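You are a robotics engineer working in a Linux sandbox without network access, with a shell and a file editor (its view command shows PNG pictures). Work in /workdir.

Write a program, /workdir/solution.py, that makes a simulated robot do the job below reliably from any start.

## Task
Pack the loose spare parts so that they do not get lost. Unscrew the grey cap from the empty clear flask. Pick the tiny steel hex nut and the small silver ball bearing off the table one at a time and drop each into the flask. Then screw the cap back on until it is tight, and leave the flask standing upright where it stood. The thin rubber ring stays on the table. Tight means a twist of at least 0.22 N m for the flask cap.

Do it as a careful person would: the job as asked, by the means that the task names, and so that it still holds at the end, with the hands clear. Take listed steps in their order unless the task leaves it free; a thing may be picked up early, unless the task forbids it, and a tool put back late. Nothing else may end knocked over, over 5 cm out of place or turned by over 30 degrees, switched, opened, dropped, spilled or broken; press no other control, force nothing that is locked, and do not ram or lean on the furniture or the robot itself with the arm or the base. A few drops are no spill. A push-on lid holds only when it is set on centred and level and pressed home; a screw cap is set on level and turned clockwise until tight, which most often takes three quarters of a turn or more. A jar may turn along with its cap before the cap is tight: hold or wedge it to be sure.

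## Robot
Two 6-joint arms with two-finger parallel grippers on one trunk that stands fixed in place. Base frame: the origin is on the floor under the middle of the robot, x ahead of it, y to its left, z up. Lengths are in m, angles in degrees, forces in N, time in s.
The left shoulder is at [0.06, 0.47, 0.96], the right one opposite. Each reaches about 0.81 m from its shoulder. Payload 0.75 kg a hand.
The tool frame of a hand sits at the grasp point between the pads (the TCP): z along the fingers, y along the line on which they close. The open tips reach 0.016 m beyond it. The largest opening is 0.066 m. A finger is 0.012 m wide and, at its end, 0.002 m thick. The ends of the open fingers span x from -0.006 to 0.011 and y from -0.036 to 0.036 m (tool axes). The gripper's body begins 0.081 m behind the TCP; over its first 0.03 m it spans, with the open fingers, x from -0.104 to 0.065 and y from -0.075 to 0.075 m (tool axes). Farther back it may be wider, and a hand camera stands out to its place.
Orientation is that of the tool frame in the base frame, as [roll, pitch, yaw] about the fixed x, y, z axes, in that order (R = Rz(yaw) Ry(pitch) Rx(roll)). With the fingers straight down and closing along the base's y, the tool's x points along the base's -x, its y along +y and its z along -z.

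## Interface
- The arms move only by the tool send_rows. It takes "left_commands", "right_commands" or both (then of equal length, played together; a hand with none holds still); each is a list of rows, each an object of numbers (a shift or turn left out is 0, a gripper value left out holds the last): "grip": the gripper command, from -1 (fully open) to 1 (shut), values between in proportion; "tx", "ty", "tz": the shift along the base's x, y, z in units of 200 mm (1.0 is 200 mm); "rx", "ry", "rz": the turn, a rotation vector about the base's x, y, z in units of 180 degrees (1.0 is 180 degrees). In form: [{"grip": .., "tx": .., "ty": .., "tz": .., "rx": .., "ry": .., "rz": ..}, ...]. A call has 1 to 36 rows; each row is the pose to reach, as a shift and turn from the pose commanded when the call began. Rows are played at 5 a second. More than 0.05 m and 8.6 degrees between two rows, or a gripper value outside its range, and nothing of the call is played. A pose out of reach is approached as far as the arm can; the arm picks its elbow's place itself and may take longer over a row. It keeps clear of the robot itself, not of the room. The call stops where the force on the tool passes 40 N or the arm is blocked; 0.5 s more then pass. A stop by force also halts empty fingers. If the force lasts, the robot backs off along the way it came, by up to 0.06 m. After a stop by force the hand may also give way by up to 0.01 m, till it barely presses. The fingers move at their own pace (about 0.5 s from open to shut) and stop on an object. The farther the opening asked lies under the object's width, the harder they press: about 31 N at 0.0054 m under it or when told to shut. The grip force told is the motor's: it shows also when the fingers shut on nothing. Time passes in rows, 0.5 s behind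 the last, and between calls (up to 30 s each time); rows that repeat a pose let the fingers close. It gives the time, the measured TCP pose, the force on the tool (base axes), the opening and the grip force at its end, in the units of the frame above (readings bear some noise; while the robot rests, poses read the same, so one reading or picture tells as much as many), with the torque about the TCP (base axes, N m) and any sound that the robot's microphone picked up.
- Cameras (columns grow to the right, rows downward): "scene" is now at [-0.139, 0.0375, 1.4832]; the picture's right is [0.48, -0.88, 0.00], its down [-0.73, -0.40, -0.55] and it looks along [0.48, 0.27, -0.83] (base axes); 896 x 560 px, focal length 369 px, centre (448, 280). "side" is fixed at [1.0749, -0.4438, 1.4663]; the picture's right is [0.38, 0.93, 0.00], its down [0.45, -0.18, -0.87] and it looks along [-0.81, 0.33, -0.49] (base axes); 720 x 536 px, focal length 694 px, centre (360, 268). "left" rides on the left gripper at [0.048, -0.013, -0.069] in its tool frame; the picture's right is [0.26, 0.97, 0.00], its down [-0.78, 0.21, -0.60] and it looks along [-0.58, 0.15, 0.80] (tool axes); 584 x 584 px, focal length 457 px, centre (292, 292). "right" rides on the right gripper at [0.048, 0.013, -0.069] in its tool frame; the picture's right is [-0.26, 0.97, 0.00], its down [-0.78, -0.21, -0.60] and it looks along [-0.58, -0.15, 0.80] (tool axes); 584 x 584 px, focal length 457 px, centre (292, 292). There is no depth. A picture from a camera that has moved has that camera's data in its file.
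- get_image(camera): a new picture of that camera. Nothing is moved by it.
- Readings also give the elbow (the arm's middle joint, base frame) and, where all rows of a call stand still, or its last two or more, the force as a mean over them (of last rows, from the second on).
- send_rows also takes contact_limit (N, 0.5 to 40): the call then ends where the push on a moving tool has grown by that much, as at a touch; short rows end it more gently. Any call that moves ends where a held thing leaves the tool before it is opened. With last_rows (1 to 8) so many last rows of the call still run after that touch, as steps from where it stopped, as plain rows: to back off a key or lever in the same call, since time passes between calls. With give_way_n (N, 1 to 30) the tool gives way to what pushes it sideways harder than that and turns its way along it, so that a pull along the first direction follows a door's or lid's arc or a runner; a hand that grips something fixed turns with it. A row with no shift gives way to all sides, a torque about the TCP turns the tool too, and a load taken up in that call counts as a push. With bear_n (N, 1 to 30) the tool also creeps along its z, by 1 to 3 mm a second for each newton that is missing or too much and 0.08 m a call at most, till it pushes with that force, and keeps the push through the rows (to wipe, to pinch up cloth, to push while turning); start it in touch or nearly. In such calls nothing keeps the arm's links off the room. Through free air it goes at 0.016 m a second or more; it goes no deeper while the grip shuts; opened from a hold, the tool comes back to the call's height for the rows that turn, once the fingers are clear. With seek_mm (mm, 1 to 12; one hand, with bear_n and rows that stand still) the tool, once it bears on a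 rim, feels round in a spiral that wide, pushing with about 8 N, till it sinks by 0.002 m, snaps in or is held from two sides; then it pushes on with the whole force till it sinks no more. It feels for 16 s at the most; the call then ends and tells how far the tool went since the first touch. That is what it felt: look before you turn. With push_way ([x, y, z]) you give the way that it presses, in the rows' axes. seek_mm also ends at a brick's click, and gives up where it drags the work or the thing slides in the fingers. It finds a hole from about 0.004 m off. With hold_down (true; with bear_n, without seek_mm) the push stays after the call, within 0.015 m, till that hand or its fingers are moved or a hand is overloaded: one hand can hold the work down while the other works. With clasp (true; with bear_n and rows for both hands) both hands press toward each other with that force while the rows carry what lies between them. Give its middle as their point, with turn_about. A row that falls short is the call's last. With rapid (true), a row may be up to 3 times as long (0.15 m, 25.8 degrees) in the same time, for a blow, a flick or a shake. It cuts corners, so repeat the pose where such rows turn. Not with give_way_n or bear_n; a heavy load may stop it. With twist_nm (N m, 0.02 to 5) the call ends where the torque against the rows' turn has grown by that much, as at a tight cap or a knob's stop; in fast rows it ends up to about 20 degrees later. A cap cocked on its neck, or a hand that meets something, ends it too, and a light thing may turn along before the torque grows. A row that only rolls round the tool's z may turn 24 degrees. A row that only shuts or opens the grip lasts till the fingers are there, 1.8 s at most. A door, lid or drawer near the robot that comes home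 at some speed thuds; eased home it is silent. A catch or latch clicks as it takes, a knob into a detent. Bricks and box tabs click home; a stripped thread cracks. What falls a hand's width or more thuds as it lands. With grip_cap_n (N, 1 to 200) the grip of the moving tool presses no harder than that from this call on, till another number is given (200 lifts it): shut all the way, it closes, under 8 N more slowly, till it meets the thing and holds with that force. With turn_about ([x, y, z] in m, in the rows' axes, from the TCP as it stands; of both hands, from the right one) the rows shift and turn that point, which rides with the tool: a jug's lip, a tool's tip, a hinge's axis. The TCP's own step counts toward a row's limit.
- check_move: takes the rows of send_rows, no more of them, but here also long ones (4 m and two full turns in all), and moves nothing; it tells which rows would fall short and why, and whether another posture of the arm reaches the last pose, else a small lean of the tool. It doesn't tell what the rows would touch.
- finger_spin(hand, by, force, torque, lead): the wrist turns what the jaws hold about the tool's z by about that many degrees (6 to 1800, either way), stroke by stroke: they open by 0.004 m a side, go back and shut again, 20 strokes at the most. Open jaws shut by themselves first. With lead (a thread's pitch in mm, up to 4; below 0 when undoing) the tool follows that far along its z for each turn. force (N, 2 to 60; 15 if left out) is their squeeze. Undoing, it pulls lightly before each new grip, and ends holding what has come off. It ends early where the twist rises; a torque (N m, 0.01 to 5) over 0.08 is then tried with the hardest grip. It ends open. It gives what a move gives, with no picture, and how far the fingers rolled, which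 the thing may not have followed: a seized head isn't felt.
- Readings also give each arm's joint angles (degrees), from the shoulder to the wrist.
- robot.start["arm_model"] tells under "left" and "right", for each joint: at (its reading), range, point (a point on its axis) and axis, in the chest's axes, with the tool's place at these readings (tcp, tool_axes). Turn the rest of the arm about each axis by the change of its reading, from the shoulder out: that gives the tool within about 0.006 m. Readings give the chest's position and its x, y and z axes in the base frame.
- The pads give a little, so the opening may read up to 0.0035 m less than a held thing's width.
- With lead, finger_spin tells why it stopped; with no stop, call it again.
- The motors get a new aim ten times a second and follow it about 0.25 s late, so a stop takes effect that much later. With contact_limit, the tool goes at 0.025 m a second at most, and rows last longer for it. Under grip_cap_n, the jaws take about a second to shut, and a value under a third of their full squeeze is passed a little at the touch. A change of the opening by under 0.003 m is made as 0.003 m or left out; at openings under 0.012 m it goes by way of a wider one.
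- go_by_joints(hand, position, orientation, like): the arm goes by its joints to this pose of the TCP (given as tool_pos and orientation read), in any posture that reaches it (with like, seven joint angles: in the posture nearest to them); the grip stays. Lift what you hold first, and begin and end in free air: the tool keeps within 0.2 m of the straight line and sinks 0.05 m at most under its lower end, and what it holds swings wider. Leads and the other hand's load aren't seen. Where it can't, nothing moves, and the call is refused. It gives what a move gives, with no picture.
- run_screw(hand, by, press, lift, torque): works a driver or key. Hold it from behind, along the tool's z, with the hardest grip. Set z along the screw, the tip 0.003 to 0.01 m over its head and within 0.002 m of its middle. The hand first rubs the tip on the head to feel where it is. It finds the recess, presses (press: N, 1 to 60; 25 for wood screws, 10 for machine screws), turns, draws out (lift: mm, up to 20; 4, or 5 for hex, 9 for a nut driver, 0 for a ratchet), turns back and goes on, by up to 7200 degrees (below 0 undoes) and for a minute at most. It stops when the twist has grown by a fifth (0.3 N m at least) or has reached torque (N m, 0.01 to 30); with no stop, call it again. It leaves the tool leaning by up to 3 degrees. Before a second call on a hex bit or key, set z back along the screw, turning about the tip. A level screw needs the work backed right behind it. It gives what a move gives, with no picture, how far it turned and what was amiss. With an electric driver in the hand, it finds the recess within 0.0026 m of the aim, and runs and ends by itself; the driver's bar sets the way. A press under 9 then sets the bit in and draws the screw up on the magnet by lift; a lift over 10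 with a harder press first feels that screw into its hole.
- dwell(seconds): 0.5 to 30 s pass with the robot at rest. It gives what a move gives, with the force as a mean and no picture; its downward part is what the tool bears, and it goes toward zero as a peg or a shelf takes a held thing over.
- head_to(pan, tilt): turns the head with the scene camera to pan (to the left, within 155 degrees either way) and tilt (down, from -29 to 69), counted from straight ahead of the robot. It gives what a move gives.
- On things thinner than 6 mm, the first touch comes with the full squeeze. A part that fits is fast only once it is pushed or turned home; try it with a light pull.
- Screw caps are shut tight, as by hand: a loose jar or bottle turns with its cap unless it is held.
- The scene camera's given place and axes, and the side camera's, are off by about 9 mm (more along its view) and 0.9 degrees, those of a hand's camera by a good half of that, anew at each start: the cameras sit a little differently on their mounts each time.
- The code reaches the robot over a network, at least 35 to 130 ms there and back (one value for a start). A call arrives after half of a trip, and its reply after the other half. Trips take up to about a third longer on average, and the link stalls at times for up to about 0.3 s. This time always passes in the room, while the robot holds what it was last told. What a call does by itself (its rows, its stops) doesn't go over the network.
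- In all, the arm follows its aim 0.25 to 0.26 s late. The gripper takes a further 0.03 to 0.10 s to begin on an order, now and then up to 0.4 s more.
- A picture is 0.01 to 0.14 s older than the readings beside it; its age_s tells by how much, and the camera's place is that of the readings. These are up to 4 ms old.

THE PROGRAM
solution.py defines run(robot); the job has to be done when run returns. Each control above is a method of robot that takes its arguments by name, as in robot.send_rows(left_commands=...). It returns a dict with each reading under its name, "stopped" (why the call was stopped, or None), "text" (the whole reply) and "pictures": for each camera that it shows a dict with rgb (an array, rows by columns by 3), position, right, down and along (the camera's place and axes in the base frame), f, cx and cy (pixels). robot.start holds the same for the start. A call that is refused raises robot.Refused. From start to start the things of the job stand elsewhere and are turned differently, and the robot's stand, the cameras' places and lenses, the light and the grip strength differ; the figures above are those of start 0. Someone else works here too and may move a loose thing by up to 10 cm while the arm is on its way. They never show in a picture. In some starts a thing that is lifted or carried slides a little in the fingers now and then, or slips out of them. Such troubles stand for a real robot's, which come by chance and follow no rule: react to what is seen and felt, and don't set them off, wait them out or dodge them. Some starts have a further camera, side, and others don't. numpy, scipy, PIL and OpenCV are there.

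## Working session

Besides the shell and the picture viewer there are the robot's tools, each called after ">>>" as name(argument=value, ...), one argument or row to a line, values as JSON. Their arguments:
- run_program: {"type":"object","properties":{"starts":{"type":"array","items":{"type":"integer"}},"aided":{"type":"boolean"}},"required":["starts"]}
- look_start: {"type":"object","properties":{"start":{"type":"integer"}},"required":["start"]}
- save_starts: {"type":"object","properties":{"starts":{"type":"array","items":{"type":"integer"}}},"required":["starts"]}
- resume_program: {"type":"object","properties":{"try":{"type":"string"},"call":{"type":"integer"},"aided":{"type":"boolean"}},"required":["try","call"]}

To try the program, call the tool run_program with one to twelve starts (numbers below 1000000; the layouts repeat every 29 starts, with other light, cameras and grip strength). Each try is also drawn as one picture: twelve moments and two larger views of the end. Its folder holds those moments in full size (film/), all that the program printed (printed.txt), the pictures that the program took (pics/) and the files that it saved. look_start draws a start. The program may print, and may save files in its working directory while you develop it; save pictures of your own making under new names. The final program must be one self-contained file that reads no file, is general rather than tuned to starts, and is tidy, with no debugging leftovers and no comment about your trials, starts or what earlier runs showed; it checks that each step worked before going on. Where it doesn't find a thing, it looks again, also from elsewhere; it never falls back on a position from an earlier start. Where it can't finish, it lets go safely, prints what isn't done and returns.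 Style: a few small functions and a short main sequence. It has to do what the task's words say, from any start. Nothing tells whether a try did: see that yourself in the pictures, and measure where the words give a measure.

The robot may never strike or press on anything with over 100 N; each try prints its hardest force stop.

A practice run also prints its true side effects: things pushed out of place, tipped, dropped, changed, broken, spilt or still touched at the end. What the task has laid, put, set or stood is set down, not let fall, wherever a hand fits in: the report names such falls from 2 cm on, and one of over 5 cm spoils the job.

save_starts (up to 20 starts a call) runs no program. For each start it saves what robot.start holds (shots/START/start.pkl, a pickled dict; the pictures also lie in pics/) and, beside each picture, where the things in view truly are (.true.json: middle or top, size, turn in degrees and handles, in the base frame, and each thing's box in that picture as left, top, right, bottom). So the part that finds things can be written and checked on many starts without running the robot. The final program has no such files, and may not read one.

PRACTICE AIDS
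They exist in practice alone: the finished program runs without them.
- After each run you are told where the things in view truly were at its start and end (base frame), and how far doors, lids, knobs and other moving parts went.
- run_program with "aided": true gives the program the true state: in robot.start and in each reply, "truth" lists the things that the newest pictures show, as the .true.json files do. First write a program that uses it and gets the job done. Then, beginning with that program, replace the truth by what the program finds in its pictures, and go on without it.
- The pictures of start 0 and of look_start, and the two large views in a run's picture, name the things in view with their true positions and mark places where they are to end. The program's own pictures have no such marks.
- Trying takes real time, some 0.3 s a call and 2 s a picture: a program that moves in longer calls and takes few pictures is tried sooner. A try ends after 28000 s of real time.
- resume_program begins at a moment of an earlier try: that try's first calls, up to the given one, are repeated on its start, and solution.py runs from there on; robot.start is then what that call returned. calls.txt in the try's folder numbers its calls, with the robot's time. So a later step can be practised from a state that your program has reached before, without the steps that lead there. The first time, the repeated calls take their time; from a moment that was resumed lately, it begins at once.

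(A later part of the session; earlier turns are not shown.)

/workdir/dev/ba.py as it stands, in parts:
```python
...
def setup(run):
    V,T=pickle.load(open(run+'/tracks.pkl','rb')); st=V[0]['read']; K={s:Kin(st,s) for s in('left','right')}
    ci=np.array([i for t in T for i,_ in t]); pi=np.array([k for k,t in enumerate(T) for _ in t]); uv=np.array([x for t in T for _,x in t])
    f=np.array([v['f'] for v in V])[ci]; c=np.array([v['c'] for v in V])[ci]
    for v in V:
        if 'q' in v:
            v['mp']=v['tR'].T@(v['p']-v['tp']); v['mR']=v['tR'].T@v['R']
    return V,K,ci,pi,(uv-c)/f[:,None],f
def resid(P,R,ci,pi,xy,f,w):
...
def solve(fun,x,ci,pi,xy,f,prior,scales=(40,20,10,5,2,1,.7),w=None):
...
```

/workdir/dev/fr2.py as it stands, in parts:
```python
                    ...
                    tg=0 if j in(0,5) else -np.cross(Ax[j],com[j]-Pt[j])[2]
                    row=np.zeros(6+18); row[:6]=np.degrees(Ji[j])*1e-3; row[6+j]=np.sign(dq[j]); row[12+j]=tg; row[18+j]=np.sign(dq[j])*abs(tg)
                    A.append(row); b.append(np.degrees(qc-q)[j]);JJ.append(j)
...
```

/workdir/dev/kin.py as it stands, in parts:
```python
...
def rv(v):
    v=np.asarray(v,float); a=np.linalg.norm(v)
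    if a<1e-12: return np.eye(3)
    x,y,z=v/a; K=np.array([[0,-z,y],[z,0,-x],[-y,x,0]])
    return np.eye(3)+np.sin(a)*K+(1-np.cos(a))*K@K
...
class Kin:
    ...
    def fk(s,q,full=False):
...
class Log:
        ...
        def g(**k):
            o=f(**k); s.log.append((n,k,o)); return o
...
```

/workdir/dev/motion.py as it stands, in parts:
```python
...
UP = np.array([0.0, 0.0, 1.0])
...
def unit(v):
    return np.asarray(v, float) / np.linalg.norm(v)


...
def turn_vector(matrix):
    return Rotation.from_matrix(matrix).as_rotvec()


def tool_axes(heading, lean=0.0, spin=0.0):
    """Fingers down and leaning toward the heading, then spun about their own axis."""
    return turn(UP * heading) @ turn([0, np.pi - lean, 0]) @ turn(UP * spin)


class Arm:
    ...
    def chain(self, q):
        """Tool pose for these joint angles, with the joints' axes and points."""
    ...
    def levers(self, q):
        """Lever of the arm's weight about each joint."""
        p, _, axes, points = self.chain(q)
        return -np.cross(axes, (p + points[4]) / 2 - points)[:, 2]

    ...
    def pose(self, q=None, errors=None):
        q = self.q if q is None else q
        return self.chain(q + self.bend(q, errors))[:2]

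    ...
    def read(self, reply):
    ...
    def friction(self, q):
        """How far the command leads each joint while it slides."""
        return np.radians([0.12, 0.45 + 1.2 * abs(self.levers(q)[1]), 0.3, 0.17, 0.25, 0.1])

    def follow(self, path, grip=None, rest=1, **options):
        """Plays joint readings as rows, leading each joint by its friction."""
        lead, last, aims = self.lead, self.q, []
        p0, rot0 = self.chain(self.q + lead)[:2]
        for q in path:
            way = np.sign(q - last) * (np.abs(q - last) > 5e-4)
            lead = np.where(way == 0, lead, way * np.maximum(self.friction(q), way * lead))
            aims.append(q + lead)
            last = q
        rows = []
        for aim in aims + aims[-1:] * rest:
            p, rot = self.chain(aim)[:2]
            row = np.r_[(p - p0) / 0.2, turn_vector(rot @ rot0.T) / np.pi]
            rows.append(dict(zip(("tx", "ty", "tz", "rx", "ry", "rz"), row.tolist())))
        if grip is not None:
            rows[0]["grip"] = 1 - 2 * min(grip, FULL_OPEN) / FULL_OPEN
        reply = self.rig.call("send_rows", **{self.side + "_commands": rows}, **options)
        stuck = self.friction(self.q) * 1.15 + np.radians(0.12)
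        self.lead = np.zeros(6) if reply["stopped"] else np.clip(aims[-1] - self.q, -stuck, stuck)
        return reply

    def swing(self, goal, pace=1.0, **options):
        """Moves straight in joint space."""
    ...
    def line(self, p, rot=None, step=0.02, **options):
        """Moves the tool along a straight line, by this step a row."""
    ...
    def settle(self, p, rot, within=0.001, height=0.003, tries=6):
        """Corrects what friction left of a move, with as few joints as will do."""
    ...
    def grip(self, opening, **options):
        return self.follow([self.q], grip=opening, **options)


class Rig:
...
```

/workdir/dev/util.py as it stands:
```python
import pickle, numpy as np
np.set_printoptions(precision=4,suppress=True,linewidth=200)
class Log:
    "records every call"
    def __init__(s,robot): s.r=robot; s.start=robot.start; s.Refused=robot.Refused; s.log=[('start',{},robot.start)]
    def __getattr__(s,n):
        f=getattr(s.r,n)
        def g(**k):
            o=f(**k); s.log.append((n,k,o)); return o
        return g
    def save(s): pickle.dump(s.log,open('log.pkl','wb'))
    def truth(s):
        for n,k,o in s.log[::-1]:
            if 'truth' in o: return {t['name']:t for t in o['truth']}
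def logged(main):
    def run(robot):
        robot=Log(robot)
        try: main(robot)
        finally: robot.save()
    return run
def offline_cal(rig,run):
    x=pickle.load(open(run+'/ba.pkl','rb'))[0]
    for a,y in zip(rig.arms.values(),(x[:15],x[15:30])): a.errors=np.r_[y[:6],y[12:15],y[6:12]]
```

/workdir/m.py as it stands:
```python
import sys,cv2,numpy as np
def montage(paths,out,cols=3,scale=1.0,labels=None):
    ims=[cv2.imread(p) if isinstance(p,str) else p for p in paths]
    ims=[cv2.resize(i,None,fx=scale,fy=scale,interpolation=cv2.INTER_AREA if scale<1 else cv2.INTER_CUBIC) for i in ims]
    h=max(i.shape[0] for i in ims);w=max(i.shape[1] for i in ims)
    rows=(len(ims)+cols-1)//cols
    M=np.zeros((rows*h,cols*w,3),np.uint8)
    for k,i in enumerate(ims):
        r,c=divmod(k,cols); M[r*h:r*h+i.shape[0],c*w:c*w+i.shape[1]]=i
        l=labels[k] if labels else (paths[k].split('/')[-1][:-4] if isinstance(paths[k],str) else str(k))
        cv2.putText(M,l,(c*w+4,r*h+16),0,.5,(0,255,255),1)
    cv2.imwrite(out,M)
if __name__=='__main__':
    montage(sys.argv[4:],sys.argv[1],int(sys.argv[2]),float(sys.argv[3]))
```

```bash
cd /workdir; R=$(ls -d runs/*_start0 | tail -1); echo $R; cat $R/printed.txt; ls $R/pics/*.png | tr '\n' ' '
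```

```text
runs/006_start0
2 pre right [0.4221 0.0535 0.8808] err mm [ -4.4  -1.8 -15.1] [-1.   0.6  0.4] w 0.066 F [ -7.  -12.3   7.3] tw -0.03
6 pre right [0.4272 0.0548 0.8964] err mm [ 0.8 -0.5  0.5] [-0.1 -0.2 -0.8] w 0.066 F [  9.1  12.2 -10.2] tw -0.02
8 at right [0.4645 0.1115 0.8817] err mm [-1.5 -0.5 -3.3] [ 0.1 -0.1  0.1] w 0.066 F [-12.4 -16.8   6.1] tw 0.07
9 at right [0.4662 0.1118 0.8827] err mm [ 0.2 -0.2 -2.3] [0.1 0.1 0. ] w 0.066 F [-10.7 -15.9   5.8] tw -0.00
10 grip right [0.4675 0.1117 0.8829] err mm [ 1.5 -0.3 -2.1] [ 0.1  0.  -0.4] w 0.0432 F [-5.  -8.9  3. ] tw -0.06
    [('flask', [0.47, 0.109, 0.887], -175.0, 0), ('k cap', [0.47, 0.109, 0.96], -175.0, 0)]
14 carry right [0.4304 0.1397 0.9033] err mm [ 0.4 -0.3 18.3] [-0.5  0.1  0. ] w 0.0432 F [  1.3   1.5 -10.8] tw 0.02
    [('flask', [0.433, 0.136, 0.907], -171.0, 1), ('k cap', [0.433, 0.137, 0.98], -171.0, 1)]
16 down right [0.4273 0.1407 0.8883] err mm [-2.7  0.7  3.3] [0.1 0.1 0.3] w 0.0432 F [-0.5 -0.5  4.3] tw 0.05
    [('flask', [0.43, 0.137, 0.892], -170.0, 0), ('k cap', [0.43, 0.137, 0.965], -170.0, 0)]
19 pre left [0.4307 0.1383 1.0044] err mm [ 0.7  1.3 -6.6] [ 0.3  0.6 -0.1] w 0.066 F [ 20.9 -18.2   5.3] tw 0.04
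20 pre left [0.4299 0.1376 1.0088] err mm [-0.1  0.6 -2.2] [ 0.   0.  -0.1] w 0.066 F [ 11.4 -10.7   0.5] tw 0.02
26 pre left [0.4294 0.1368 1.0109] err mm [-0.6 -0.2 -0.1] [-0.   0.4  0.1] w 0.066 F [ 2.3 -2.7 -6.4] tw -0.01
28 at left [0.4298 0.1391 0.9656] err mm [-0.2  2.1 -0.4] [-0.1 -0.   0.2] w 0.066 F [ 2.7 -1.7  6.1] tw -0.02
30 at left [0.4297 0.1376 0.9647] err mm [-0.3  0.6 -1.3] [-0.1 -0.   0.1] w 0.066 F [-10.9   9.2  -2.6] tw -0.00
    [('flask', [0.43, 0.137, 0.888], -170.0, 1), ('k cap', [0.43, 0.137, 0.96], -170.0, 1)]
34 grip left [0.4292 0.1368 0.9645] err mm [-0.8 -0.2 -1.5] [-0.2 -0.1  0.2] w 0.0416 F [-1.4  1.6  2.5] tw 0.04
    [('flask', [0.429, 0.137, 0.887], -170.0, 1), ('k cap', [0.43, 0.138, 0.96], -170.0, 1)]
36 turn -151.2 left [0.4292 0.1366 0.9643] err mm [-0.8 -0.4 -1.7] None w 0.0416 F [ 2.3 -0.4  5. ] tw 0.45
37 turn -149.6 left [0.4292 0.1366 0.9642] err mm [-0.8 -0.4 -1.8] None w 0.0416 F [0.5 1.9 3.9] tw 0.52
38 turn -147.0 left [0.4292 0.1366 0.9642] err mm [-0.8 -0.4 -1.8] None w 0.0416 F [ 2.7 -0.3  4.6] tw 0.48
39 turn -145.1 left [0.4292 0.1367 0.9642] err mm [-0.8 -0.3 -1.8] None w 0.0416 F [-5.8  6.5  0. ] tw 0.48
40 turn -142.6 left [0.4293 0.1368 0.9642] err mm [-0.7 -0.2 -1.8] None w 0.0416 F [-3.5  4.2  1.2] tw 0.40
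41 turn -139.1 left [0.4294 0.1368 0.9643] err mm [-0.6 -0.2 -1.7] None w 0.0416 F [ 2.9 -1.   5.5] tw 0.33
42 turn -135.6 left [0.4295 0.137  0.9644] err mm [-0.5  0.  -1.6] None w 0.0416 F [-3.4  3.9  1. ] tw 0.35
43 turn -130.7 left [0.4295 0.1371 0.9644] err mm [-0.5  0.1 -1.6] None w 0.0416 F [ 1.8 -0.3  4.6] tw 0.24
44 turn -119.5 left [0.4294 0.1376 0.9646] err mm [-0.6  0.6 -1.4] None w 0.0416 F [-5.7  6.5 -0.1] tw 0.08
    [('flask', [0.43, 0.136, 0.887], -170.0, 1), ('k cap', [0.43, 0.137, 0.96], -139.0, 1)]
46 turn -88.9 left [0.4289 0.1386 0.9651] err mm [-1.1  1.6 -0.9] None w 0.0416 F [-16.6  15.1   0.4] tw 0.05
    [('flask', [0.431, 0.136, 0.887], -170.0, 1), ('k cap', [0.431, 0.137, 0.96], -108.0, 1)]
48 turn -58.3 left [0.4271 0.138  0.9655] err mm [-2.9  1.  -0.5] None w 0.0416 F [-17.7  15.7   0.6] tw 0.13
    [('flask', [0.432, 0.135, 0.887], -170.0, 1), ('k cap', [0.431, 0.135, 0.961], -78.0, 1)]
50 turn -27.6 left [0.426  0.1353 0.9661] err mm [-4.  -1.7  0.1] None w 0.0416 F [-15.6  13.6  -0.2] tw 0.09
    [('flask', [0.433, 0.134, 0.887], -170.0, 2), ('k cap', [0.431, 0.133, 0.961], -48.0, 2)]
52 turn 3.1 left [0.4249 0.1319 0.967 ] err mm [-5.1 -5.1  1. ] None w 0.0416 F [-11.9  10.1  -2.1] tw 0.10
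    [('flask', [0.434, 0.133, 0.888], -171.0, 3), ('k cap', [0.431, 0.13, 0.962], -18.0, 3)]
54 turn 33.5 left [0.424  0.1298 0.9671] err mm [-6.  -7.2  1.1] None w 0.0416 F [-17.6  12.8  -4.5] tw 0.12
    [('flask', [0.434, 0.134, 0.888], -171.0, 4), ('k cap', [0.431, 0.129, 0.962], 13.0, 4)]
56 turn 63.6 left [0.4234 0.1282 0.9674] err mm [-6.6 -8.8  1.4] None w 0.0416 F [-16.8   8.3  -4.7] tw 0.13
    [('flask', [0.432, 0.135, 0.888], -171.0, 4), ('k cap', [0.43, 0.13, 0.963], 43.0, 4)]
58 turn 93.6 left [0.4232 0.1277 0.9676] err mm [-6.8 -9.3  1.6] None w 0.0416 F [-16.8   7.1  -2.7] tw 0.09
    [('flask', [0.431, 0.136, 0.888], -171.0, 4), ('k cap', [0.429, 0.131, 0.963], 73.0, 4)]
60 turn 123.4 left [0.4241 0.1287 0.9679] err mm [-5.9 -8.3  1.9] None w 0.0416 F [-13.5   6.6  -0.8] tw 0.04
    [('flask', [0.43, 0.136, 0.888], -171.0, 3), ('k cap', [0.428, 0.132, 0.963], 103.0, 4)]
62 turn 153.4 left [0.4245 0.1298 0.9683] err mm [-5.5 -7.2  2.3] None w 0.0416 F [-17.1  11.   -4.1] tw 0.05
    [('flask', [0.429, 0.137, 0.888], -170.0, 3), ('k cap', [0.427, 0.133, 0.964], 134.0, 4)]
runs/006_start0/pics/000_left.png runs/006_start0/pics/000_right.png runs/006_start0/pics/000_scene.png runs/006_start0/pics/000_side.png runs/006_start0/pics/009_right.png runs/006_start0/pics/014_side.png runs/006_start0/pics/015_right.png runs/006_start0/pics/018_side.png runs/006_start0/pics/021_side.png runs/006_start0/pics/025_left.png runs/006_start0/pics/032_left.png runs/006_start0/pics/037_side.png runs/006_start0/pics/038_left.png runs/006_start0/pics/039_right.png runs/006_start0/pics/041_side.png runs/006_start0/pics/053_side.png runs/006_start0/pics/055_side.png runs/006_start0/pics/058_side.png runs/006_start0/pics/060_side.png runs/006_start0/pics/062_side.png runs/006_start0/pics/065_side.png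 runs/006_start0/pics/067_side.png runs/006_start0/pics/069_side.png runs/006_start0/pics/072_side.png runs/006_start0/pics/074_side.png runs/006_start0/pics/075_left.png runs/006_start0/pics/076_right.png 
```

```bash
cd /workdir; P=runs/006_start0/pics; python3 m.py v/a.png 4 0.75 $P/009_right.png $P/015_right.png $P/025_left.png $P/032_left.png $P/038_left.png $P/039_right.png $P/041_side.png $P/062_side.png
```

```text
(no output)
```

View /workdir/v/a.png

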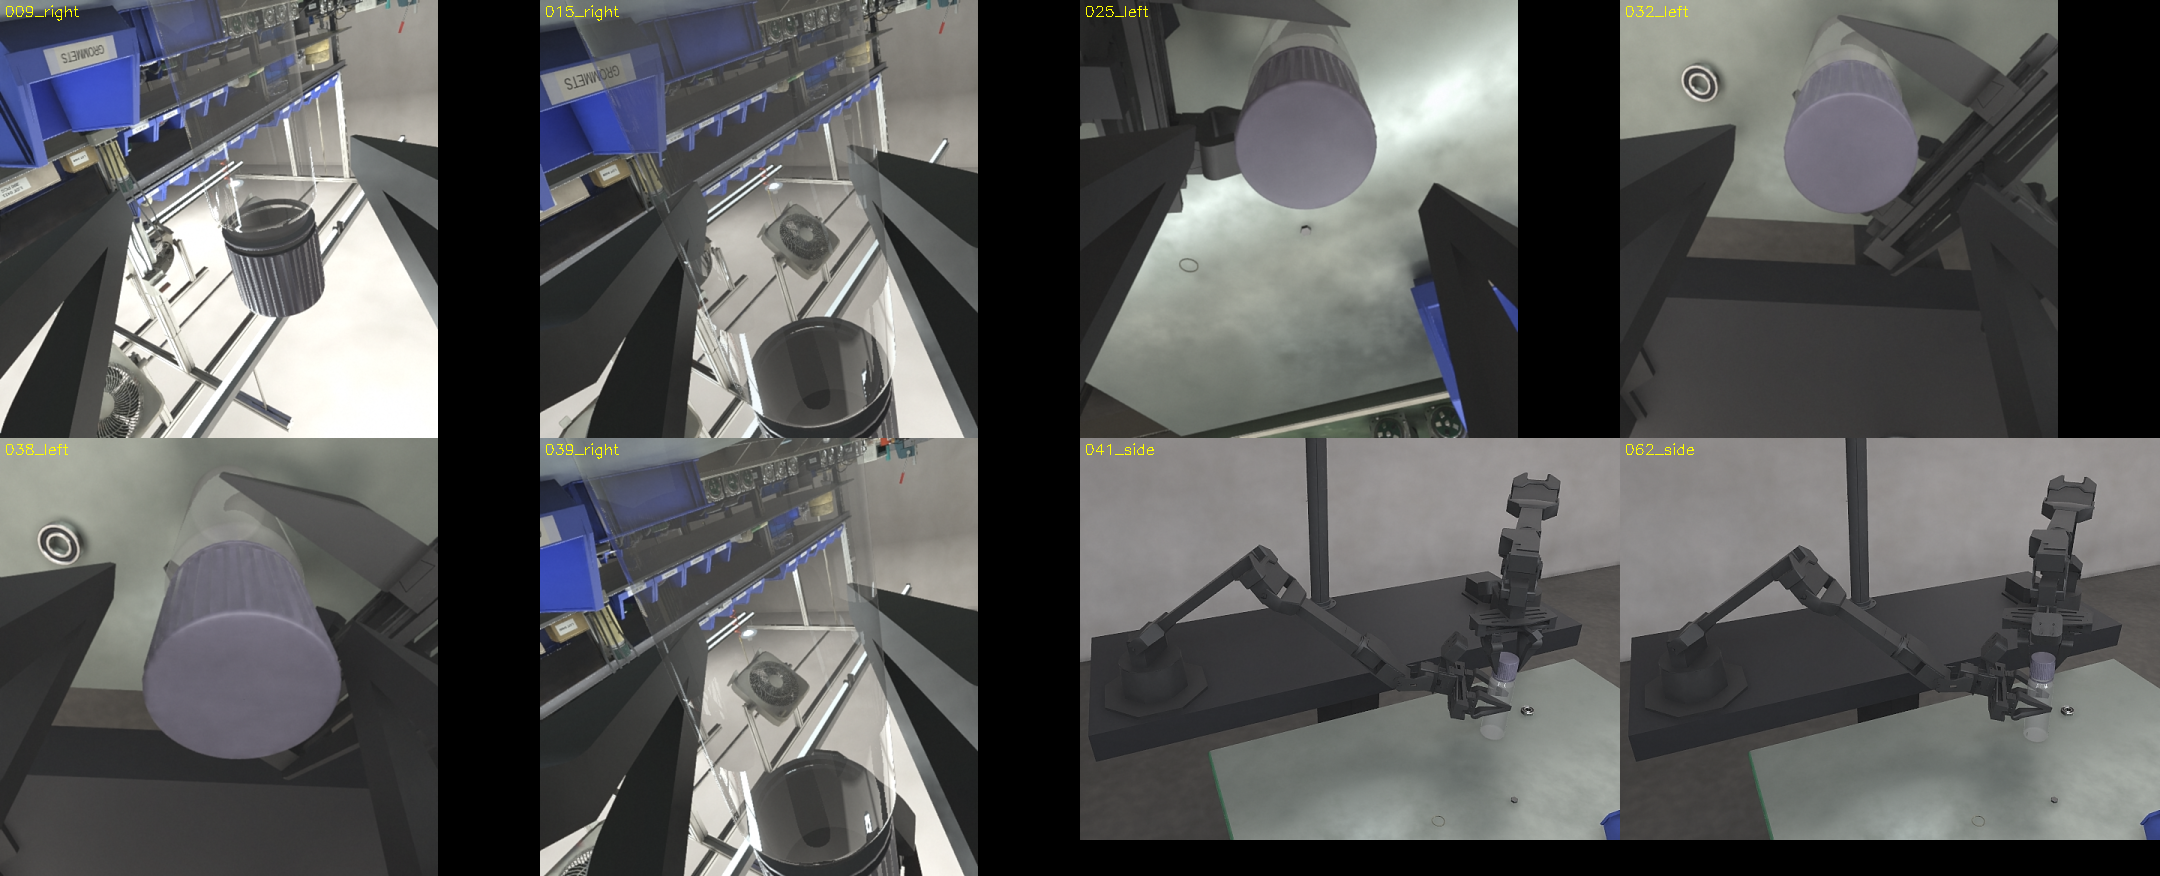

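```bash
cd /workdir; sed -i 's|row\[:6\]=np.degrees(Ji\[j\])\*1e-3|row[:6]=np.degrees(np.r_[Ji[j,:3],Ji[j,3:]@R])*1e-3|; s|com=\[None.*|com=[None]+[(pp+Pt[4])/2]*5|' dev/fr2.py; python3 dev/fr2.py runs/004_start0 runs/004_start6
cat > dev/chk.py <<'E'
from ba import *
import cv2
run=sys.argv[1]
V,K,ci,pi,xy,f=setup(run); x,w,(P,R)=pickle.load(open(run+'/ba.pkl','rb'))
tr={t['name']:t for t in V[0]['read']['truth']}
for name,rad in [('small ball bearing',.02),('steel nut',.012)]:
  X=np.array(tr[name]['centre'])+[0,0,.003]
  for side in ['left','right']:
    A=np.zeros((3,3));b=np.zeros(3);n=0
    for i,v in enumerate(V):
        if v['cam']!=side: continue
        Y=(X-P[i])@R[i]; u=Y[:2]/Y[2]*v['f']+v['c']-.5; r=int(rad/Y[2]*v['f'])+8
        if u.min()<r or u.max()>583-r: continue
        c=u.round().astype(int); g=v['rgb'][c[1]-r:c[1]+r+1,c[0]-r:c[0]+r+1].mean(2)
        edge=np.r_[g[0],g[-1],g[:,0],g[:,-1]]
        if edge.min()<.7*np.median(edge): continue
        e=np.abs(cv2.Laplacian(cv2.GaussianBlur(g,(0,0),1),-1)); m=e>.25*e.max(); yy,xx=np.nonzero(m)
        o=np.array([xx.min()+xx.max(),yy.min()+yy.max()])/2-r+c
        d=unit(R[i]@np.r_[(o+.5-v['c'])/v['f'],1]); M=np.eye(3)-np.outer(d,d); A+=M;b+=M@P[i];n+=1
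    if n>2: print(name,side,n,(np.linalg.solve(A,b)-X)*1e3)
E
cd dev; python3 chk.py ../runs/004_start0;python3 chk.py ../runs/004_start6
```

```text
runs/004_start0 left eps [  1.71  -2.15  -5.96 -13.19  12.56   0.03] 
  b [0.2  0.27 1.17 0.14 0.29 0.13] g [ 0.   -2.99 -1.24 -4.48  0.02  0.  ] bg [ 0.    1.93 -2.6  -1.58 -3.19  0.  ] res [0.14 0.22 0.35 0.18 0.28 0.21]
runs/004_start0 right eps [ 1.98  0.04 -2.67  1.77 12.49  0.72] 
  b [0.17 0.36 0.6  0.13 0.13 0.16] g [  0.    -3.15  -0.17  -5.66 -10.02   0.  ] bg [ 0.    1.46 -1.04 -0.55  1.08  0.  ] res [0.16 0.13 0.19 0.14 0.28 0.21]
runs/004_start6 left eps [  1.34  -0.83  -6.34 -11.19  10.75  -1.22] 
  b [0.16 0.21 0.81 0.13 0.24 0.24] g [ 0.   -2.68 -1.46 -3.52  7.68  0.  ] bg [ 0.    1.99 -1.21 -0.16  7.22  0.  ] res [0.26 0.29 0.48 0.13 0.28 0.21]
runs/004_start6 right eps [ 1.02 -0.38 -3.64  1.34 14.63  1.42] 
  b [0.23 1.33 0.06 0.08 0.15 0.35] g [ 0.   -2.54 -1.6   3.74 -9.76  0.  ] bg [ 0.   -1.08  1.65 15.79 -8.18  0.  ] res [0.3  0.35 0.62 0.12 0.36 0.33]
small ball bearing left 14 [-4.53 -0.34 -5.99]
small ball bearing right 11 [-2.85  1.02 -9.71]
steel nut left 11 [-3.7  -3.4  -6.49]
steel nut right 21 [-4.59 -3.57 -8.37]
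small ball bearing left 15 [ 0.09 -5.66 -3.62]
small ball bearing right 10 [ 1.68 -4.68 -3.27]
steel nut left 17 [ 1.25 -6.54 -8.8 ]
steel nut right 21 [-3.27 -5.65 -5.24]
```

```bash
cd /workdir; cat > dev/ba3.py <<'E'
from ba import *
import copy
run=sys.argv[1]
V,K,ci,pi,xy0,f=setup(run); x0,w,_=pickle.load(open(run+'/ba.pkl','rb'))
fixed=[i for i,v in enumerate(V) if 'q' not in v]; N=15; n0=len(x0)
isL=np.array([v['cam']=='left' for v in V])[ci]; isR=np.array([v['cam']=='right' for v in V])[ci]
names=['f','k1','cx','cy','bx','by','bz','brx','bry','l2','l3','l4','sag4','play1','play4','play5']; M=len(names)
def fun(x):
    P=[];R=[]
    for i,v in enumerate(V):
        if 'q' in v:
            o=int(v['cam']=='right'); y=x[o*N:][:N]; z=x[n0+o*M:][:M]; k=K[v['cam']]
            p,r,J,A,Pt=k.fk(v['q'],True); lev=-np.cross(A,Pt[4]*.5+p*.5-Pt)[:,2]
            dq=y[:6].copy(); dq[[1,2,4]]+=y[12:15]*lev[[1,2,4]]; dq[3]+=z[12]*lev[3]+z[14]*np.tanh(lev[3]/.005); dq[4]+=z[15]*np.tanh(lev[4]/.005)
            p,r,J,A,Pt=k.fk(v['q']+dq,True); p=p+z[4:7]+z[9]*unit(Pt[2]-Pt[1])+z[10]*unit(Pt[4]-Pt[2]); B=rv([z[7],z[8],0]); p=Pt[1]+B@(p-Pt[1]); r=B@r
            P.append(p+r@(v['mp']+y[6:9])); R.append(r@rv(y[9:12])@v['mR'])
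        else:
            y=x[2*N+6*fixed.index(i):][:6]; P.append(v['p']+y[:3]); R.append(rv(y[3:])@v['R'])
    xy=xy0.copy()
    for o,m in enumerate([isL,isR]):
        z=x[n0+o*M:][:M]; xy[m]=xy[m]*(1+z[0]+z[1]*(xy[m]**2).sum(1,keepdims=True))+z[2:4]
    return np.array(P),np.array(R),xy
base=np.r_[np.tile(np.r_[[.04]*6,[.005]*3,[.02]*3,[.03]*3],2),np.tile([.01]*3+[.02]*3,len(fixed))]
full=np.array([.02,.05,.01,.01,.005,.005,.005,.01,.01,.005,.005,1e-9,.05,1e-9,.01,.01])
for free in [[],[0,1,2,3],[4,5,6,7,8],[9,10],[12,14,15],range(M)]:
    pr=np.full(M,1e-7); pr[list(free)]=full[list(free)]; prior=np.r_[base,pr,pr]; x=np.r_[x0,np.zeros(2*M)]; ww=w.copy()
    act=np.nonzero(prior>2e-7)[0]
    def res(x,w): P,R,xy=fun(x); return resid(P,R,ci,pi,xy,f,w)[0]
    for it in range(5):
        e=np.linalg.norm(res(x,ww),axis=1); ww=1/(1+(e/.7)**2)**2+1e-6
        g=lambda x:np.r_[(res(x,ww)*np.sqrt(ww)[:,None]).ravel()/.3,(x/prior)[act]]
        r0=g(x); J=np.array([(g(x+1e-6*v)-r0)/1e-6 for v in np.eye(len(x))[act]]).T; H=J.T@J; x[act]-=np.linalg.solve(H,J.T@r0)
    sd=np.zeros(len(x)); sd[act]=np.sqrt(np.diag(np.linalg.inv(H)))
    e=np.linalg.norm(res(x,ww),axis=1); print('cost',(e**2/(1+(e/.7)**2)).sum()/.09,'median',np.median(e))
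    for o in(0,1): print('   dq',np.degrees(x[o*N:][:6]),'t',x[o*N+6:][:3]*1e3,' '.join('%s %.1f(%.1f)'%(names[j],x[n0+o*M+j]*1e3,sd[n0+o*M+j]*1e3) for j in free))
E
cd dev; python3 ba3.py ../runs/004_start0 > /tmp/a.txt & python3 ba3.py ../runs/004_start6 > /tmp/b.txt; wait; cat /tmp/a.txt /tmp/b.txt
```

```text
cost 6903.136924374449 median 0.26464849752412134
   dq [ 1.32  0.25  0.33 -3.04  0.21  1.89] t [ 0.78 -3.46  3.49] 
   dq [-1.11  0.01  0.01  2.2   2.37  0.17] t [ 3.77 -3.89 -0.25] 
cost 6834.345588697572 median 0.2607843681867257
   dq [ 1.31  0.27  0.32 -3.03  0.2   1.81] t [ 0.46 -3.06  3.71] f 0.5(0.6) k1 0.4(0.7) cx -2.5(0.5) cy 0.3(0.7)
   dq [-1.12 -0.03  0.04  2.21  2.34  0.19] t [ 4.87 -4.03 -1.91] f -4.1(0.7) k1 -3.7(1.0) cx 0.1(0.7) cy -6.8(1.1)
cost 6782.75023705742 median 0.2613365153019525
   dq [ 1.28  0.31  0.32 -3.03  0.15  1.89] t [ 0.13 -3.53  3.14] bx -1.4(4.4) by -0.5(3.2) bz 3.7(3.9) brx 1.9(4.6) bry -6.1(5.8)
   dq [-1.08 -0.13  0.    2.2   2.55  0.13] t [ 4.93 -3.71 -0.47] bx 0.7(4.4) by 0.6(3.2) bz 1.6(3.9) brx 0.8(4.7) bry 0.4(5.8)
cost 6862.721121811842 median 0.2634750254310414
   dq [ 1.41  0.14  0.55 -3.04  0.21  1.79] t [ 0.87 -3.62  4.03] l2 1.0(0.3) l3 1.9(0.3)
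   dq [-1.27 -0.06  0.13  2.2   2.42  0.17] t [ 4.03 -4.12 -0.57] l2 -1.2(0.3) l3 0.6(0.4)
cost 6803.515177484593 median 0.26329421482629944
   dq [ 1.39  0.26  0.29 -3.04  0.18  1.95] t [ 0.52 -3.59  2.97] sag4 -10.1(4.5) play4 -0.0(0.1) play5 0.0(0.1)
   dq [-1.18 -0.07  0.09  2.21  2.43  0.05] t [ 3.8  -4.07  0.77] sag4 33.3(4.4) play4 -0.1(0.1) play5 -0.3(0.1)
cost 6717.839650261254 median 0.25440317974721005
   dq [ 1.25  0.15  0.58 -3.03  0.15  1.73] t [ 0.81 -3.61  2.78] f -1.6(0.7) k1 -0.7(0.7) cx -1.7(0.5) cy -1.3(0.8) bx -1.4(4.4) by 0.9(4.0) bz 2.7(3.9) brx 2.1(4.6) bry -5.3(5.9) l2 0.8(1.6) l3 1.9(1.6) l4 0.0(0.0) sag4 1.7(6.3) play1 0.0(0.0) play4 -0.1(0.1) play5 -0.0(0.1)
   dq [-1.11 -0.14  0.19  2.21  2.47  0.19] t [ 4.9  -4.5   0.89] f 0.2(0.9) k1 -1.6(1.1) cx 2.3(0.7) cy -0.9(1.2) bx 0.6(4.4) by -0.6(4.0) bz 1.9(3.9) brx 2.2(4.7) bry -1.4(5.9) l2 0.1(1.6) l3 1.3(1.6) l4 0.0(0.0) sag4 26.7(7.4) play1 0.0(0.0) play4 0.0(0.1) play5 -0.3(0.1)
cost 5149.446250697218 median 0.29513970529762695
   dq [-1.39 -0.41  0.26  5.35 -1.41  1.47] t [-1.67  0.94  2.39] 
   dq [-0.41 -0.17  0.32 -0.58  0.9   2.38] t [-0.75  1.7  -2.6 ] 
cost 5138.947873368665 median 0.29130563611594895
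   dq [-1.38 -0.46  0.33  5.36 -1.43  1.49] t [-1.16  0.61  1.31] f -2.1(0.8) k1 -2.2(1.0) cx 0.7(0.7) cy -2.8(1.1)
   dq [-0.42 -0.16  0.33 -0.58  0.89  2.38] t [-0.25  1.82 -3.18] f -1.5(1.1) k1 2.1(1.2) cx 0.3(0.8) cy 0.9(1.3)
cost 5130.641020993075 median 0.2942217381665697
   dq [-1.41 -0.39  0.2   5.35 -1.39  1.52] t [-1.3   0.93  2.74] bx -2.4(4.4) by 1.6(3.3) bz -0.5(3.9) brx -2.5(4.7) bry -3.8(6.1)
   dq [-0.3  -0.07  0.22 -0.58  0.87  2.41] t [-1.04  1.75 -2.61] bx -1.4(4.5) by -0.6(3.3) bz 0.7(4.0) brx -2.5(4.7) bry -7.1(6.1)
cost 5136.816058712115 median 0.2921473115166372
   dq [-1.39 -0.47  0.35  5.36 -1.39  1.47] t [-1.74  0.9   1.87] l2 -1.5(0.4) l3 -0.5(0.4)
   dq [-0.32 -0.11  0.24 -0.58  0.91  2.41] t [-0.72  1.77 -2.65] l2 -0.5(0.4) l3 -0.2(0.4)
cost 5131.817334892726 median 0.296487879591685
   dq [-1.43 -0.4   0.32  5.36 -1.41  1.42] t [-1.67  1.13  3.  ] sag4 17.2(6.1) play4 -0.0(0.1) play5 -0.1(0.1)
   dq [-0.4  -0.13  0.3  -0.58  0.86  2.37] t [-0.92  1.56 -2.37] sag4 0.9(5.8) play4 0.1(0.1) play5 -0.4(0.1)
cost 5103.042657546806 median 0.2896022693006269
   dq [-1.44 -0.43  0.38  5.35 -1.42  1.42] t [-1.27  0.75  2.84] f -0.6(1.0) k1 -1.9(1.0) cx 0.7(0.7) cy -0.6(1.2) bx -2.4(4.5) by 2.0(4.1) bz -0.5(4.0) brx -3.5(4.7) bry -4.2(6.1) l2 -0.2(1.6) l3 0.3(1.6) l4 0.0(0.0) sag4 17.4(8.0) play1 0.0(0.0) play4 0.0(0.1) play5 -0.1(0.1)
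   dq [-0.28 -0.07  0.35 -0.58  0.79  2.39] t [ 0.27  1.96 -4.11] f -4.4(1.3) k1 0.1(1.4) cx 0.4(0.9) cy -1.5(1.7) bx -1.5(4.5) by -1.1(4.0) bz 0.6(4.0) brx -1.2(4.8) bry -7.7(6.1) l2 0.2(1.6) l3 0.2(1.6) l4 0.0(0.0) sag4 9.6(10.6) play1 0.0(0.0) play4 -0.0(0.1) play5 -0.4(0.1)
```

```bash
cd /workdir; python3 - <<'E'
s=open('dev/motion.py').read()
s=s.replace("""        return np.radians([0.12, 0.45 + 1.2 * abs(self.levers(q)[1]), 0.3, 0.17, 0.25, 0.1])
""","""        return np.radians([0.15, 0.25 + 1.7 * abs(self.levers(q)[1]), 0.35, 0.13, 0.22, 0.13])

    def aim(self, q):
        \"\"\"The command that carries the arm's weight at q.\"\"\"
        return q - np.radians([0, 2.8, 1.5, 0, 0, 0]) * self.levers(q)
""")
s=s.replace("self.chain(self.q + lead)[:2]","self.chain(self.aim(self.q) + lead)[:2]").replace("aims.append(q + lead)","aims.append(self.aim(q) + lead)").replace("np.clip(aims[-1] - self.q,","np.clip(aims[-1] - self.aim(self.q),")
open('dev/motion.py','w').write(s)
E
cat > solution.py <<'E'
import sys; sys.path.insert(0,'/workdir/dev')
from motion import *
from util import *
@logged
def run(robot):
    rig=Rig(robot); offline_cal(rig,'/workdir/runs/004_start0'); W,H=rig.arms['left'],rig.arms['right']
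    OFF=np.array([-.0038,-.0015,-.002])
    def head(a,p): return np.arctan2(*(p-a.shoulder)[1::-1])
    def show(tag,a,p=None,R=None):
        p1,R1=a.pose(); print(len(robot.log)-1,tag,a.side,p1,'err mm',None if p is None else ((p1-p)*1e3).round(1),None if R is None else np.degrees(turn_vector(R1@R.T)).round(1),'w',a.width,'F',a.force,'tw %.2f'%a.twist)
    def truth(cam='side'):
        robot.get_image(camera=cam); t=robot.truth(); print('   ',[(k[-5:],v['centre'],v['yaw'],v['tilt']) for k,v in t.items() if 'flask' in k])
    F=np.array([.466,.112,.885])+OFF; R=tool_axes(head(H,F),np.radians(81)); pre=F-R[:,2]*.07
    H.swing(H.solve(pre+[0,0,.1],R)); H.line(pre,R); show('pre',H,pre,R); H.settle(pre,R); show('pre',H,pre,R)
    H.line(F,R,step=.01); show('at',H,F,R); H.settle(F,R); show('at',H,F,R)
    H.grip(0,rest=4); show('grip',H,F,R); truth()
    G=np.array([.43,.14,.885])+OFF; R2=tool_axes(head(H,G),np.radians(81))
    H.line(F+UP*.02,R,step=.007); H.line(G+UP*.02,R2,step=.01); show('carry',H,G,R2)
    H.line(G-UP*.004,R2,step=.005); show('down',H,G,R2); truth()
    C=np.array([*robot.truth()['flask cap']['centre'][:2],.966])+OFF
    pre=C+UP*.045; Rw=tool_axes(head(W,C),0,0); q=W.solve(pre,Rw); q[5]=np.radians(-165); Rw=W.pose(q)[1]
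    W.swing(W.solve(pre+UP*.03,Rw,q)); W.line(pre,Rw); W.settle(pre,Rw); show('pre',W,pre,Rw)
    for k in range(2):
        W.line(C,Rw,step=.01); show('at',W,C,Rw); W.settle(C,Rw); show('at',W,C,Rw); truth('left')
        W.grip(0,rest=4); show('grip',W,C,Rw)
        for d in [30]+[60]*5:
            n=int(np.ceil(d/6)); q=W.q.copy()
            W.follow([q+np.radians([0,0,0,0,0,d])*(i+1)/n for i in range(n)]); show('turn %.1f'%np.degrees(W.q[5]),W,C); truth()
        if k==0:
            W.grip(.06,rest=2); q=W.q.copy(); q[5]=np.radians(-165); W.swing(q); truth(); C=C+UP*.004
    p,Rw=W.pose()
    for i in range(3):
        W.line(p+UP*.004*(i+1),Rw); show('lift',W,p); show('lift',H,G); truth()
    W.line(p+UP*.05,Rw,step=.008); show('lift',W,p); truth(); truth('left'); truth('right')
    D=np.array([.33,.20,.8+(p[2]-.947)])
    R3=tool_axes(head(W,D),0,0); q=W.solve(np.r_[D[:2],p[2]+.05],R3,W.q*[1,1,1,1,1,0]); W.swing(q); W.line(D+UP*.02,R3); show('over',W,D,R3); truth()
E
```

```text
(no output)
```

>>> run_program(
  starts=[0],
  aided=true,
)

```text
start 0: the program ran to its end; ended at 99 s after 65 calls; force stops 0; side effects: water flask is still touched; water flask/cap is still touched; picture: runs/007_start0/film.png
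truly, at the start (base frame, m): water flask middle [0.466, 0.112, 0.887], turned -174.0 degrees; small ball bearing middle [0.399, 0.247, 0.804], turned -53.0 degrees; steel nut middle [0.592, 0.061, 0.802], turned 111.0 degrees; flask cap middle [0.466, 0.112, 0.959], turned -174.0 degrees
truly, at the end (base frame, m): water flask middle [0.435, 0.139, 0.887], turned -171.0 degrees; small ball bearing middle [0.399, 0.247, 0.804], turned -53.0 degrees; steel nut middle [0.592, 0.061, 0.802], turned 111.0 degrees; flask cap middle [0.347, 0.187, 0.863], turned -46.0 degrees; o-ring middle [0.58, -0.081, 0.801], turned -90.0 degrees; parts bin middle [0.805, 0.205, 0.863], turned -90.0 degrees
, -174.0, 1)]
43 turn -75.4 left [0.4297 0.1403 0.9673] err mm [ 1.5  1.8 -0.7] None w 0.0416 F [-6.   7.   1.9] tw 0.02
    [('flask', [0.433, 0.141, 0.887], -170.0, 1), ('k cap', [0.433, 0.14, 0.963], -114.0, 0)]
45 turn -15.1 left [0.4293 0.14   0.9674] err mm [ 1.1  1.5 -0.6] None w 0.0416 F [-1.   2.5  3.4] tw 0.05
    [('flask', [0.433, 0.141, 0.887], -170.0, 1), ('k cap', [0.434, 0.139, 0.963], -54.0, 1)]
47 turn 45.2 left [0.4289 0.1389 0.9675] err mm [ 0.7  0.4 -0.5] None w 0.0416 F [-16.6  14.   -0.4] tw 0.04
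    [('flask', [0.433, 0.141, 0.887], -170.0, 1), ('k cap', [0.434, 0.139, 0.963], 6.0, 1)]
49 turn 105.3 left [0.4286 0.1384 0.9673] err mm [ 0.4 -0.1 -0.7] None w 0.0416 F [-13.6  11.7  -1. ] tw 0.01
    [('flask', [0.433, 0.141, 0.887], -170.0, 1), ('k cap', [0.433, 0.139, 0.963], 66.0, 1)]
51 turn 165.4 left [0.4291 0.1386 0.9672] err mm [ 0.9  0.1 -0.8] None w 0.0416 F [1.4 0.8 4.3] tw 0.08
    [('flask', [0.433, 0.141, 0.887], -170.0, 1), ('k cap', [0.432, 0.14, 0.963], 126.0, 1)]
53 lift left [0.4296 0.138  0.9745] err mm [ 0.5 -0.6  7.3] None w 0.0426 F [-3.1  3.  -7. ] tw 0.01
53 lift right [0.4279 0.1407 0.8815] err mm [ 1.7  2.2 -1.5] None w 0.0449 F [-0.8 -1.1  2.9] tw 0.06
    [('flask', [0.433, 0.141, 0.887], -170.0, 1), ('k cap', [0.432, 0.139, 0.97], 125.0, 1)]
55 lift left [0.4287 0.1384 0.9748] err mm [-0.4 -0.2  7.6] None w 0.0416 F [ 7.8 -6.4 -2.9] tw 0.04
55 lift right [0.4277 0.1409 0.8815] err mm [ 1.5  2.4 -1.5] None w 0.0449 F [0.  0.1 2.4] tw 0.01
    [('flask', [0.432, 0.141, 0.887], -170.0, 1), ('k cap', [0.432, 0.14, 0.97], 125.0, 1)]
57 lift left [0.429  0.1382 0.979 ] err mm [-0.1 -0.4 11.8] None w 0.0416 F [ 1.8  0.4 -8.3] tw 0.02
57 lift right [0.4275 0.141  0.8815] err mm [ 1.3  2.5 -1.5] None w 0.0449 F [ 0.5 -1.5  2.4] tw -0.12
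    [('flask', [0.432, 0.141, 0.887], -170.0, 0), ('k cap', [0.432, 0.139, 0.974], 125.0, 1)]
59 lift left [0.4295 0.1375 1.0161] err mm [ 0.4 -1.2 48.9] None w 0.0416 F [-18.8  14.2  -9. ] tw -0.01
    [('flask', [0.432, 0.141, 0.887], -170.0, 0), ('k cap', [0.432, 0.139, 1.012], 125.0, 0)]
    [('flask', [0.432, 0.141, 0.887], -170.0, 0), ('k cap', [0.432, 0.139, 1.012], 125.0, 0)]
    [('flask', [0.432, 0.141, 0.887], -170.0, 0), ('k cap', [0.432, 0.139, 1.012], 125.0, 0)]
64 over left [0.3421 0.1883 0.8679] err mm [ 12.1 -11.7  47.7] [-3.6 -4.  -0.5] w 0.0416 F [-5.   3.4 31.7] tw 0.15
    [('flask', [0.435, 0.139, 0.887], -171.0, 2), ('k cap', [0.347, 0.187, 0.863], -46.0, 5)]
```

```bash
cd /workdir; R=$(ls -d runs/*_start0 | tail -1); echo $R; head -42 $R/printed.txt; ls $R/pics/*.png | tail -6 | tr '\n' ' '; python3 m.py v/a.png 3 0.8 $(ls $R/pics/*.png | tail -4| head -3)
```

```text
runs/007_start0
2 pre right [0.4206 0.0547 0.8906] err mm [-2.2  1.  -3.3] [-0.3  0.6  0.4] w 0.066 F [ -6.7 -12.8   7.1] tw -0.06
3 pre right [0.4225 0.054  0.8938] err mm [-0.3  0.4 -0.1] [ 0.6 -0.4 -0.1] w 0.066 F [ -5.9 -11.3   7.2] tw -0.03
4 at right [0.4628 0.112  0.8838] err mm [0.6 1.5 0.8] [-0.2 -0.7  0. ] w 0.066 F [-11.  -17.5   5.8] tw -0.04
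6 at right [0.4628 0.1097 0.8816] err mm [ 0.6 -0.8 -1.4] [ 0.7 -0.1 -0.6] w 0.066 F [4.5 4.6 3.6] tw -0.08
7 grip right [0.4617 0.11   0.8815] err mm [-0.5 -0.5 -1.5] [ 0.6 -0.3 -0.4] w 0.0449 F [ 0.1 -0.6  5.1] tw -0.08
    [('flask', [0.467, 0.111, 0.887], -174.0, 0), ('k cap', [0.467, 0.111, 0.96], -174.0, 0)]
10 carry right [0.4251 0.1381 0.9014] err mm [-1.1 -0.4 18.4] [0.  0.1 0.2] w 0.0449 F [ -9.4 -18.7   4. ] tw -0.05
11 down right [0.426  0.1398 0.8815] err mm [-0.2  1.3 -1.5] [ 0.2 -0.1  0.2] w 0.0449 F [ -9.1 -16.3   7.3] tw 0.06
    [('flask', [0.431, 0.14, 0.887], -170.0, 0), ('k cap', [0.432, 0.14, 0.96], -170.0, 0)]
16 pre left [0.4285 0.1383 1.0082] err mm [ 0.3 -0.2 -0.8] [-0.3  0.  -0.1] w 0.066 F [ 19.8 -17.1   6. ] tw 0.04
17 at left [0.4305 0.1379 0.9653] err mm [ 2.3 -0.6  1.3] [-0.1 -0.5  0.2] w 0.066 F [ 2.3 -0.8  6.2] tw 0.03
19 at left [0.4278 0.1388 0.962 ] err mm [-0.4  0.3 -2. ] [-0.2  0.1  0. ] w 0.066 F [ 15.6 -14.1   0.6] tw 0.02
    [('flask', [0.432, 0.141, 0.887], -170.0, 0), ('k cap', [0.432, 0.141, 0.96], -170.0, 0)]
21 grip left [0.4284 0.14   0.9635] err mm [ 0.2  1.5 -0.5] [-0.1  0.   0.1] w 0.0422 F [ 5.2 -4.  -0.1] tw 0.01
22 turn -135.4 left [0.4282 0.1407 0.9637] err mm [ 0.   2.2 -0.3] None w 0.0422 F [ 9.  -6.8  0.2] tw 0.04
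    [('flask', [0.431, 0.141, 0.887], -170.0, 1), ('k cap', [0.431, 0.141, 0.96], -141.0, 0)]
24 turn -75.6 left [0.4288 0.1415 0.964 ] err mm [0.6 3.  0. ] None w 0.0422 F [12.  -9.2  1.1] tw 0.05
    [('flask', [0.432, 0.141, 0.887], -170.0, 0), ('k cap', [0.432, 0.141, 0.961], -81.0, 0)]
26 turn -15.2 left [0.4279 0.1411 0.9649] err mm [-0.3  2.6  0.9] None w 0.0422 F [ 15.5 -11.5   2.1] tw 0.08
    [('flask', [0.432, 0.141, 0.887], -170.0, 0), ('k cap', [0.432, 0.141, 0.961], -21.0, 0)]
28 turn 44.9 left [0.4271 0.1409 0.9656] err mm [-1.1  2.4  1.6] None w 0.0422 F [-0.3  1.3 -5.8] tw 0.07
    [('flask', [0.432, 0.141, 0.887], -170.0, 0), ('k cap', [0.432, 0.141, 0.962], 39.0, 0)]
30 turn 105.1 left [0.4271 0.1412 0.9664] err mm [-1.1  2.7  2.4] None w 0.0422 F [ 5.4 -3.8 -1.9] tw 0.07
    [('flask', [0.432, 0.141, 0.887], -170.0, 1), ('k cap', [0.431, 0.142, 0.963], 100.0, 1)]
32 turn 165.2 left [0.4279 0.141  0.9672] err mm [-0.3  2.5  3.2] None w 0.0422 F [-3.3  2.6 -7.3] tw 0.05
    [('flask', [0.432, 0.141, 0.887], -170.0, 0), ('k cap', [0.431, 0.142, 0.964], 160.0, 1)]
    [('flask', [0.432, 0.141, 0.887], -170.0, 0), ('k cap', [0.432, 0.142, 0.963], 157.0, 0)]
38 at left [0.4282 0.1394 0.967 ] err mm [-0.   0.9 -1. ] [-0.3 -0.3 -0.1] w 0.0601 F [-15.3  14.4  -4.3] tw -0.03
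38 at left [0.4282 0.1394 0.967 ] err mm [-0.   0.9 -1. ] [-0.3 -0.3 -0.1] w 0.0601 F [-15.3  14.4  -4.3] tw -0.03
    [('flask', [0.432, 0.141, 0.887], -170.0, 0), ('k cap', [0.432, 0.142, 0.963], 157.0, 0)]
40 grip left [0.4288 0.14   0.9672] err mm [ 0.6  1.5 -0.8] [ 0.1  0.  -0. ] w 0.0416 F [-14.2  15.    0.6] tw 0.03
41 turn -135.2 left [0.4293 0.1402 0.9672] err mm [ 1.1  1.7 -0.8] None w 0.0416 F [-4.8  5.   2. ] tw 0.02
    [('flask', [0.432, 0.141, 0.887], -170.0, 1), ('k cap', [0.432, 0.14, 0.963], -174.0, 1)]
43 turn -75.4 left [0.4297 0.1403 0.9673] err mm [ 1.5  1.8 -0.7] None w 0.0416 F [-6.   7.   1.9] tw 0.02
    [('flask', [0.433, 0.141, 0.887], -170.0, 1), ('k cap', [0.433, 0.14, 0.963], -114.0, 0)]
45 turn -15.1 left [0.4293 0.14   0.9674] err mm [ 1.1  1.5 -0.6] None w 0.0416 F [-1.   2.5  3.4] tw 0.05
    [('flask', [0.433, 0.141, 0.887], -170.0, 1), ('k cap', [0.434, 0.139, 0.963], -54.0, 1)]
47 turn 45.2 left [0.4289 0.1389 0.9675] err mm [ 0.7  0.4 -0.5] None w 0.0416 F [-16.6  14.   -0.4] tw 0.04
    [('flask', [0.433, 0.141, 0.887], -170.0, 1), ('k cap', [0.434, 0.139, 0.963], 6.0, 1)]
49 turn 105.3 left [0.4286 0.1384 0.9673] err mm [ 0.4 -0.1 -0.7] None w 0.0416 F [-13.6  11.7  -1. ] tw 0.01
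    [('flask', [0.433, 0.141, 0.887], -170.0, 1), ('k cap', [0.433, 0.139, 0.963], 66.0, 1)]
51 turn 165.4 left [0.4291 0.1386 0.9672] err mm [ 0.9  0.1 -0.8] None w 0.0416 F [1.4 0.8 4.3] tw 0.08
runs/007_start0/pics/069_side.png runs/007_start0/pics/071_side.png runs/007_start0/pics/073_side.png runs/007_start0/pics/075_left.png runs/007_start0/pics/076_right.png runs/007_start0/pics/080_side.png 
```

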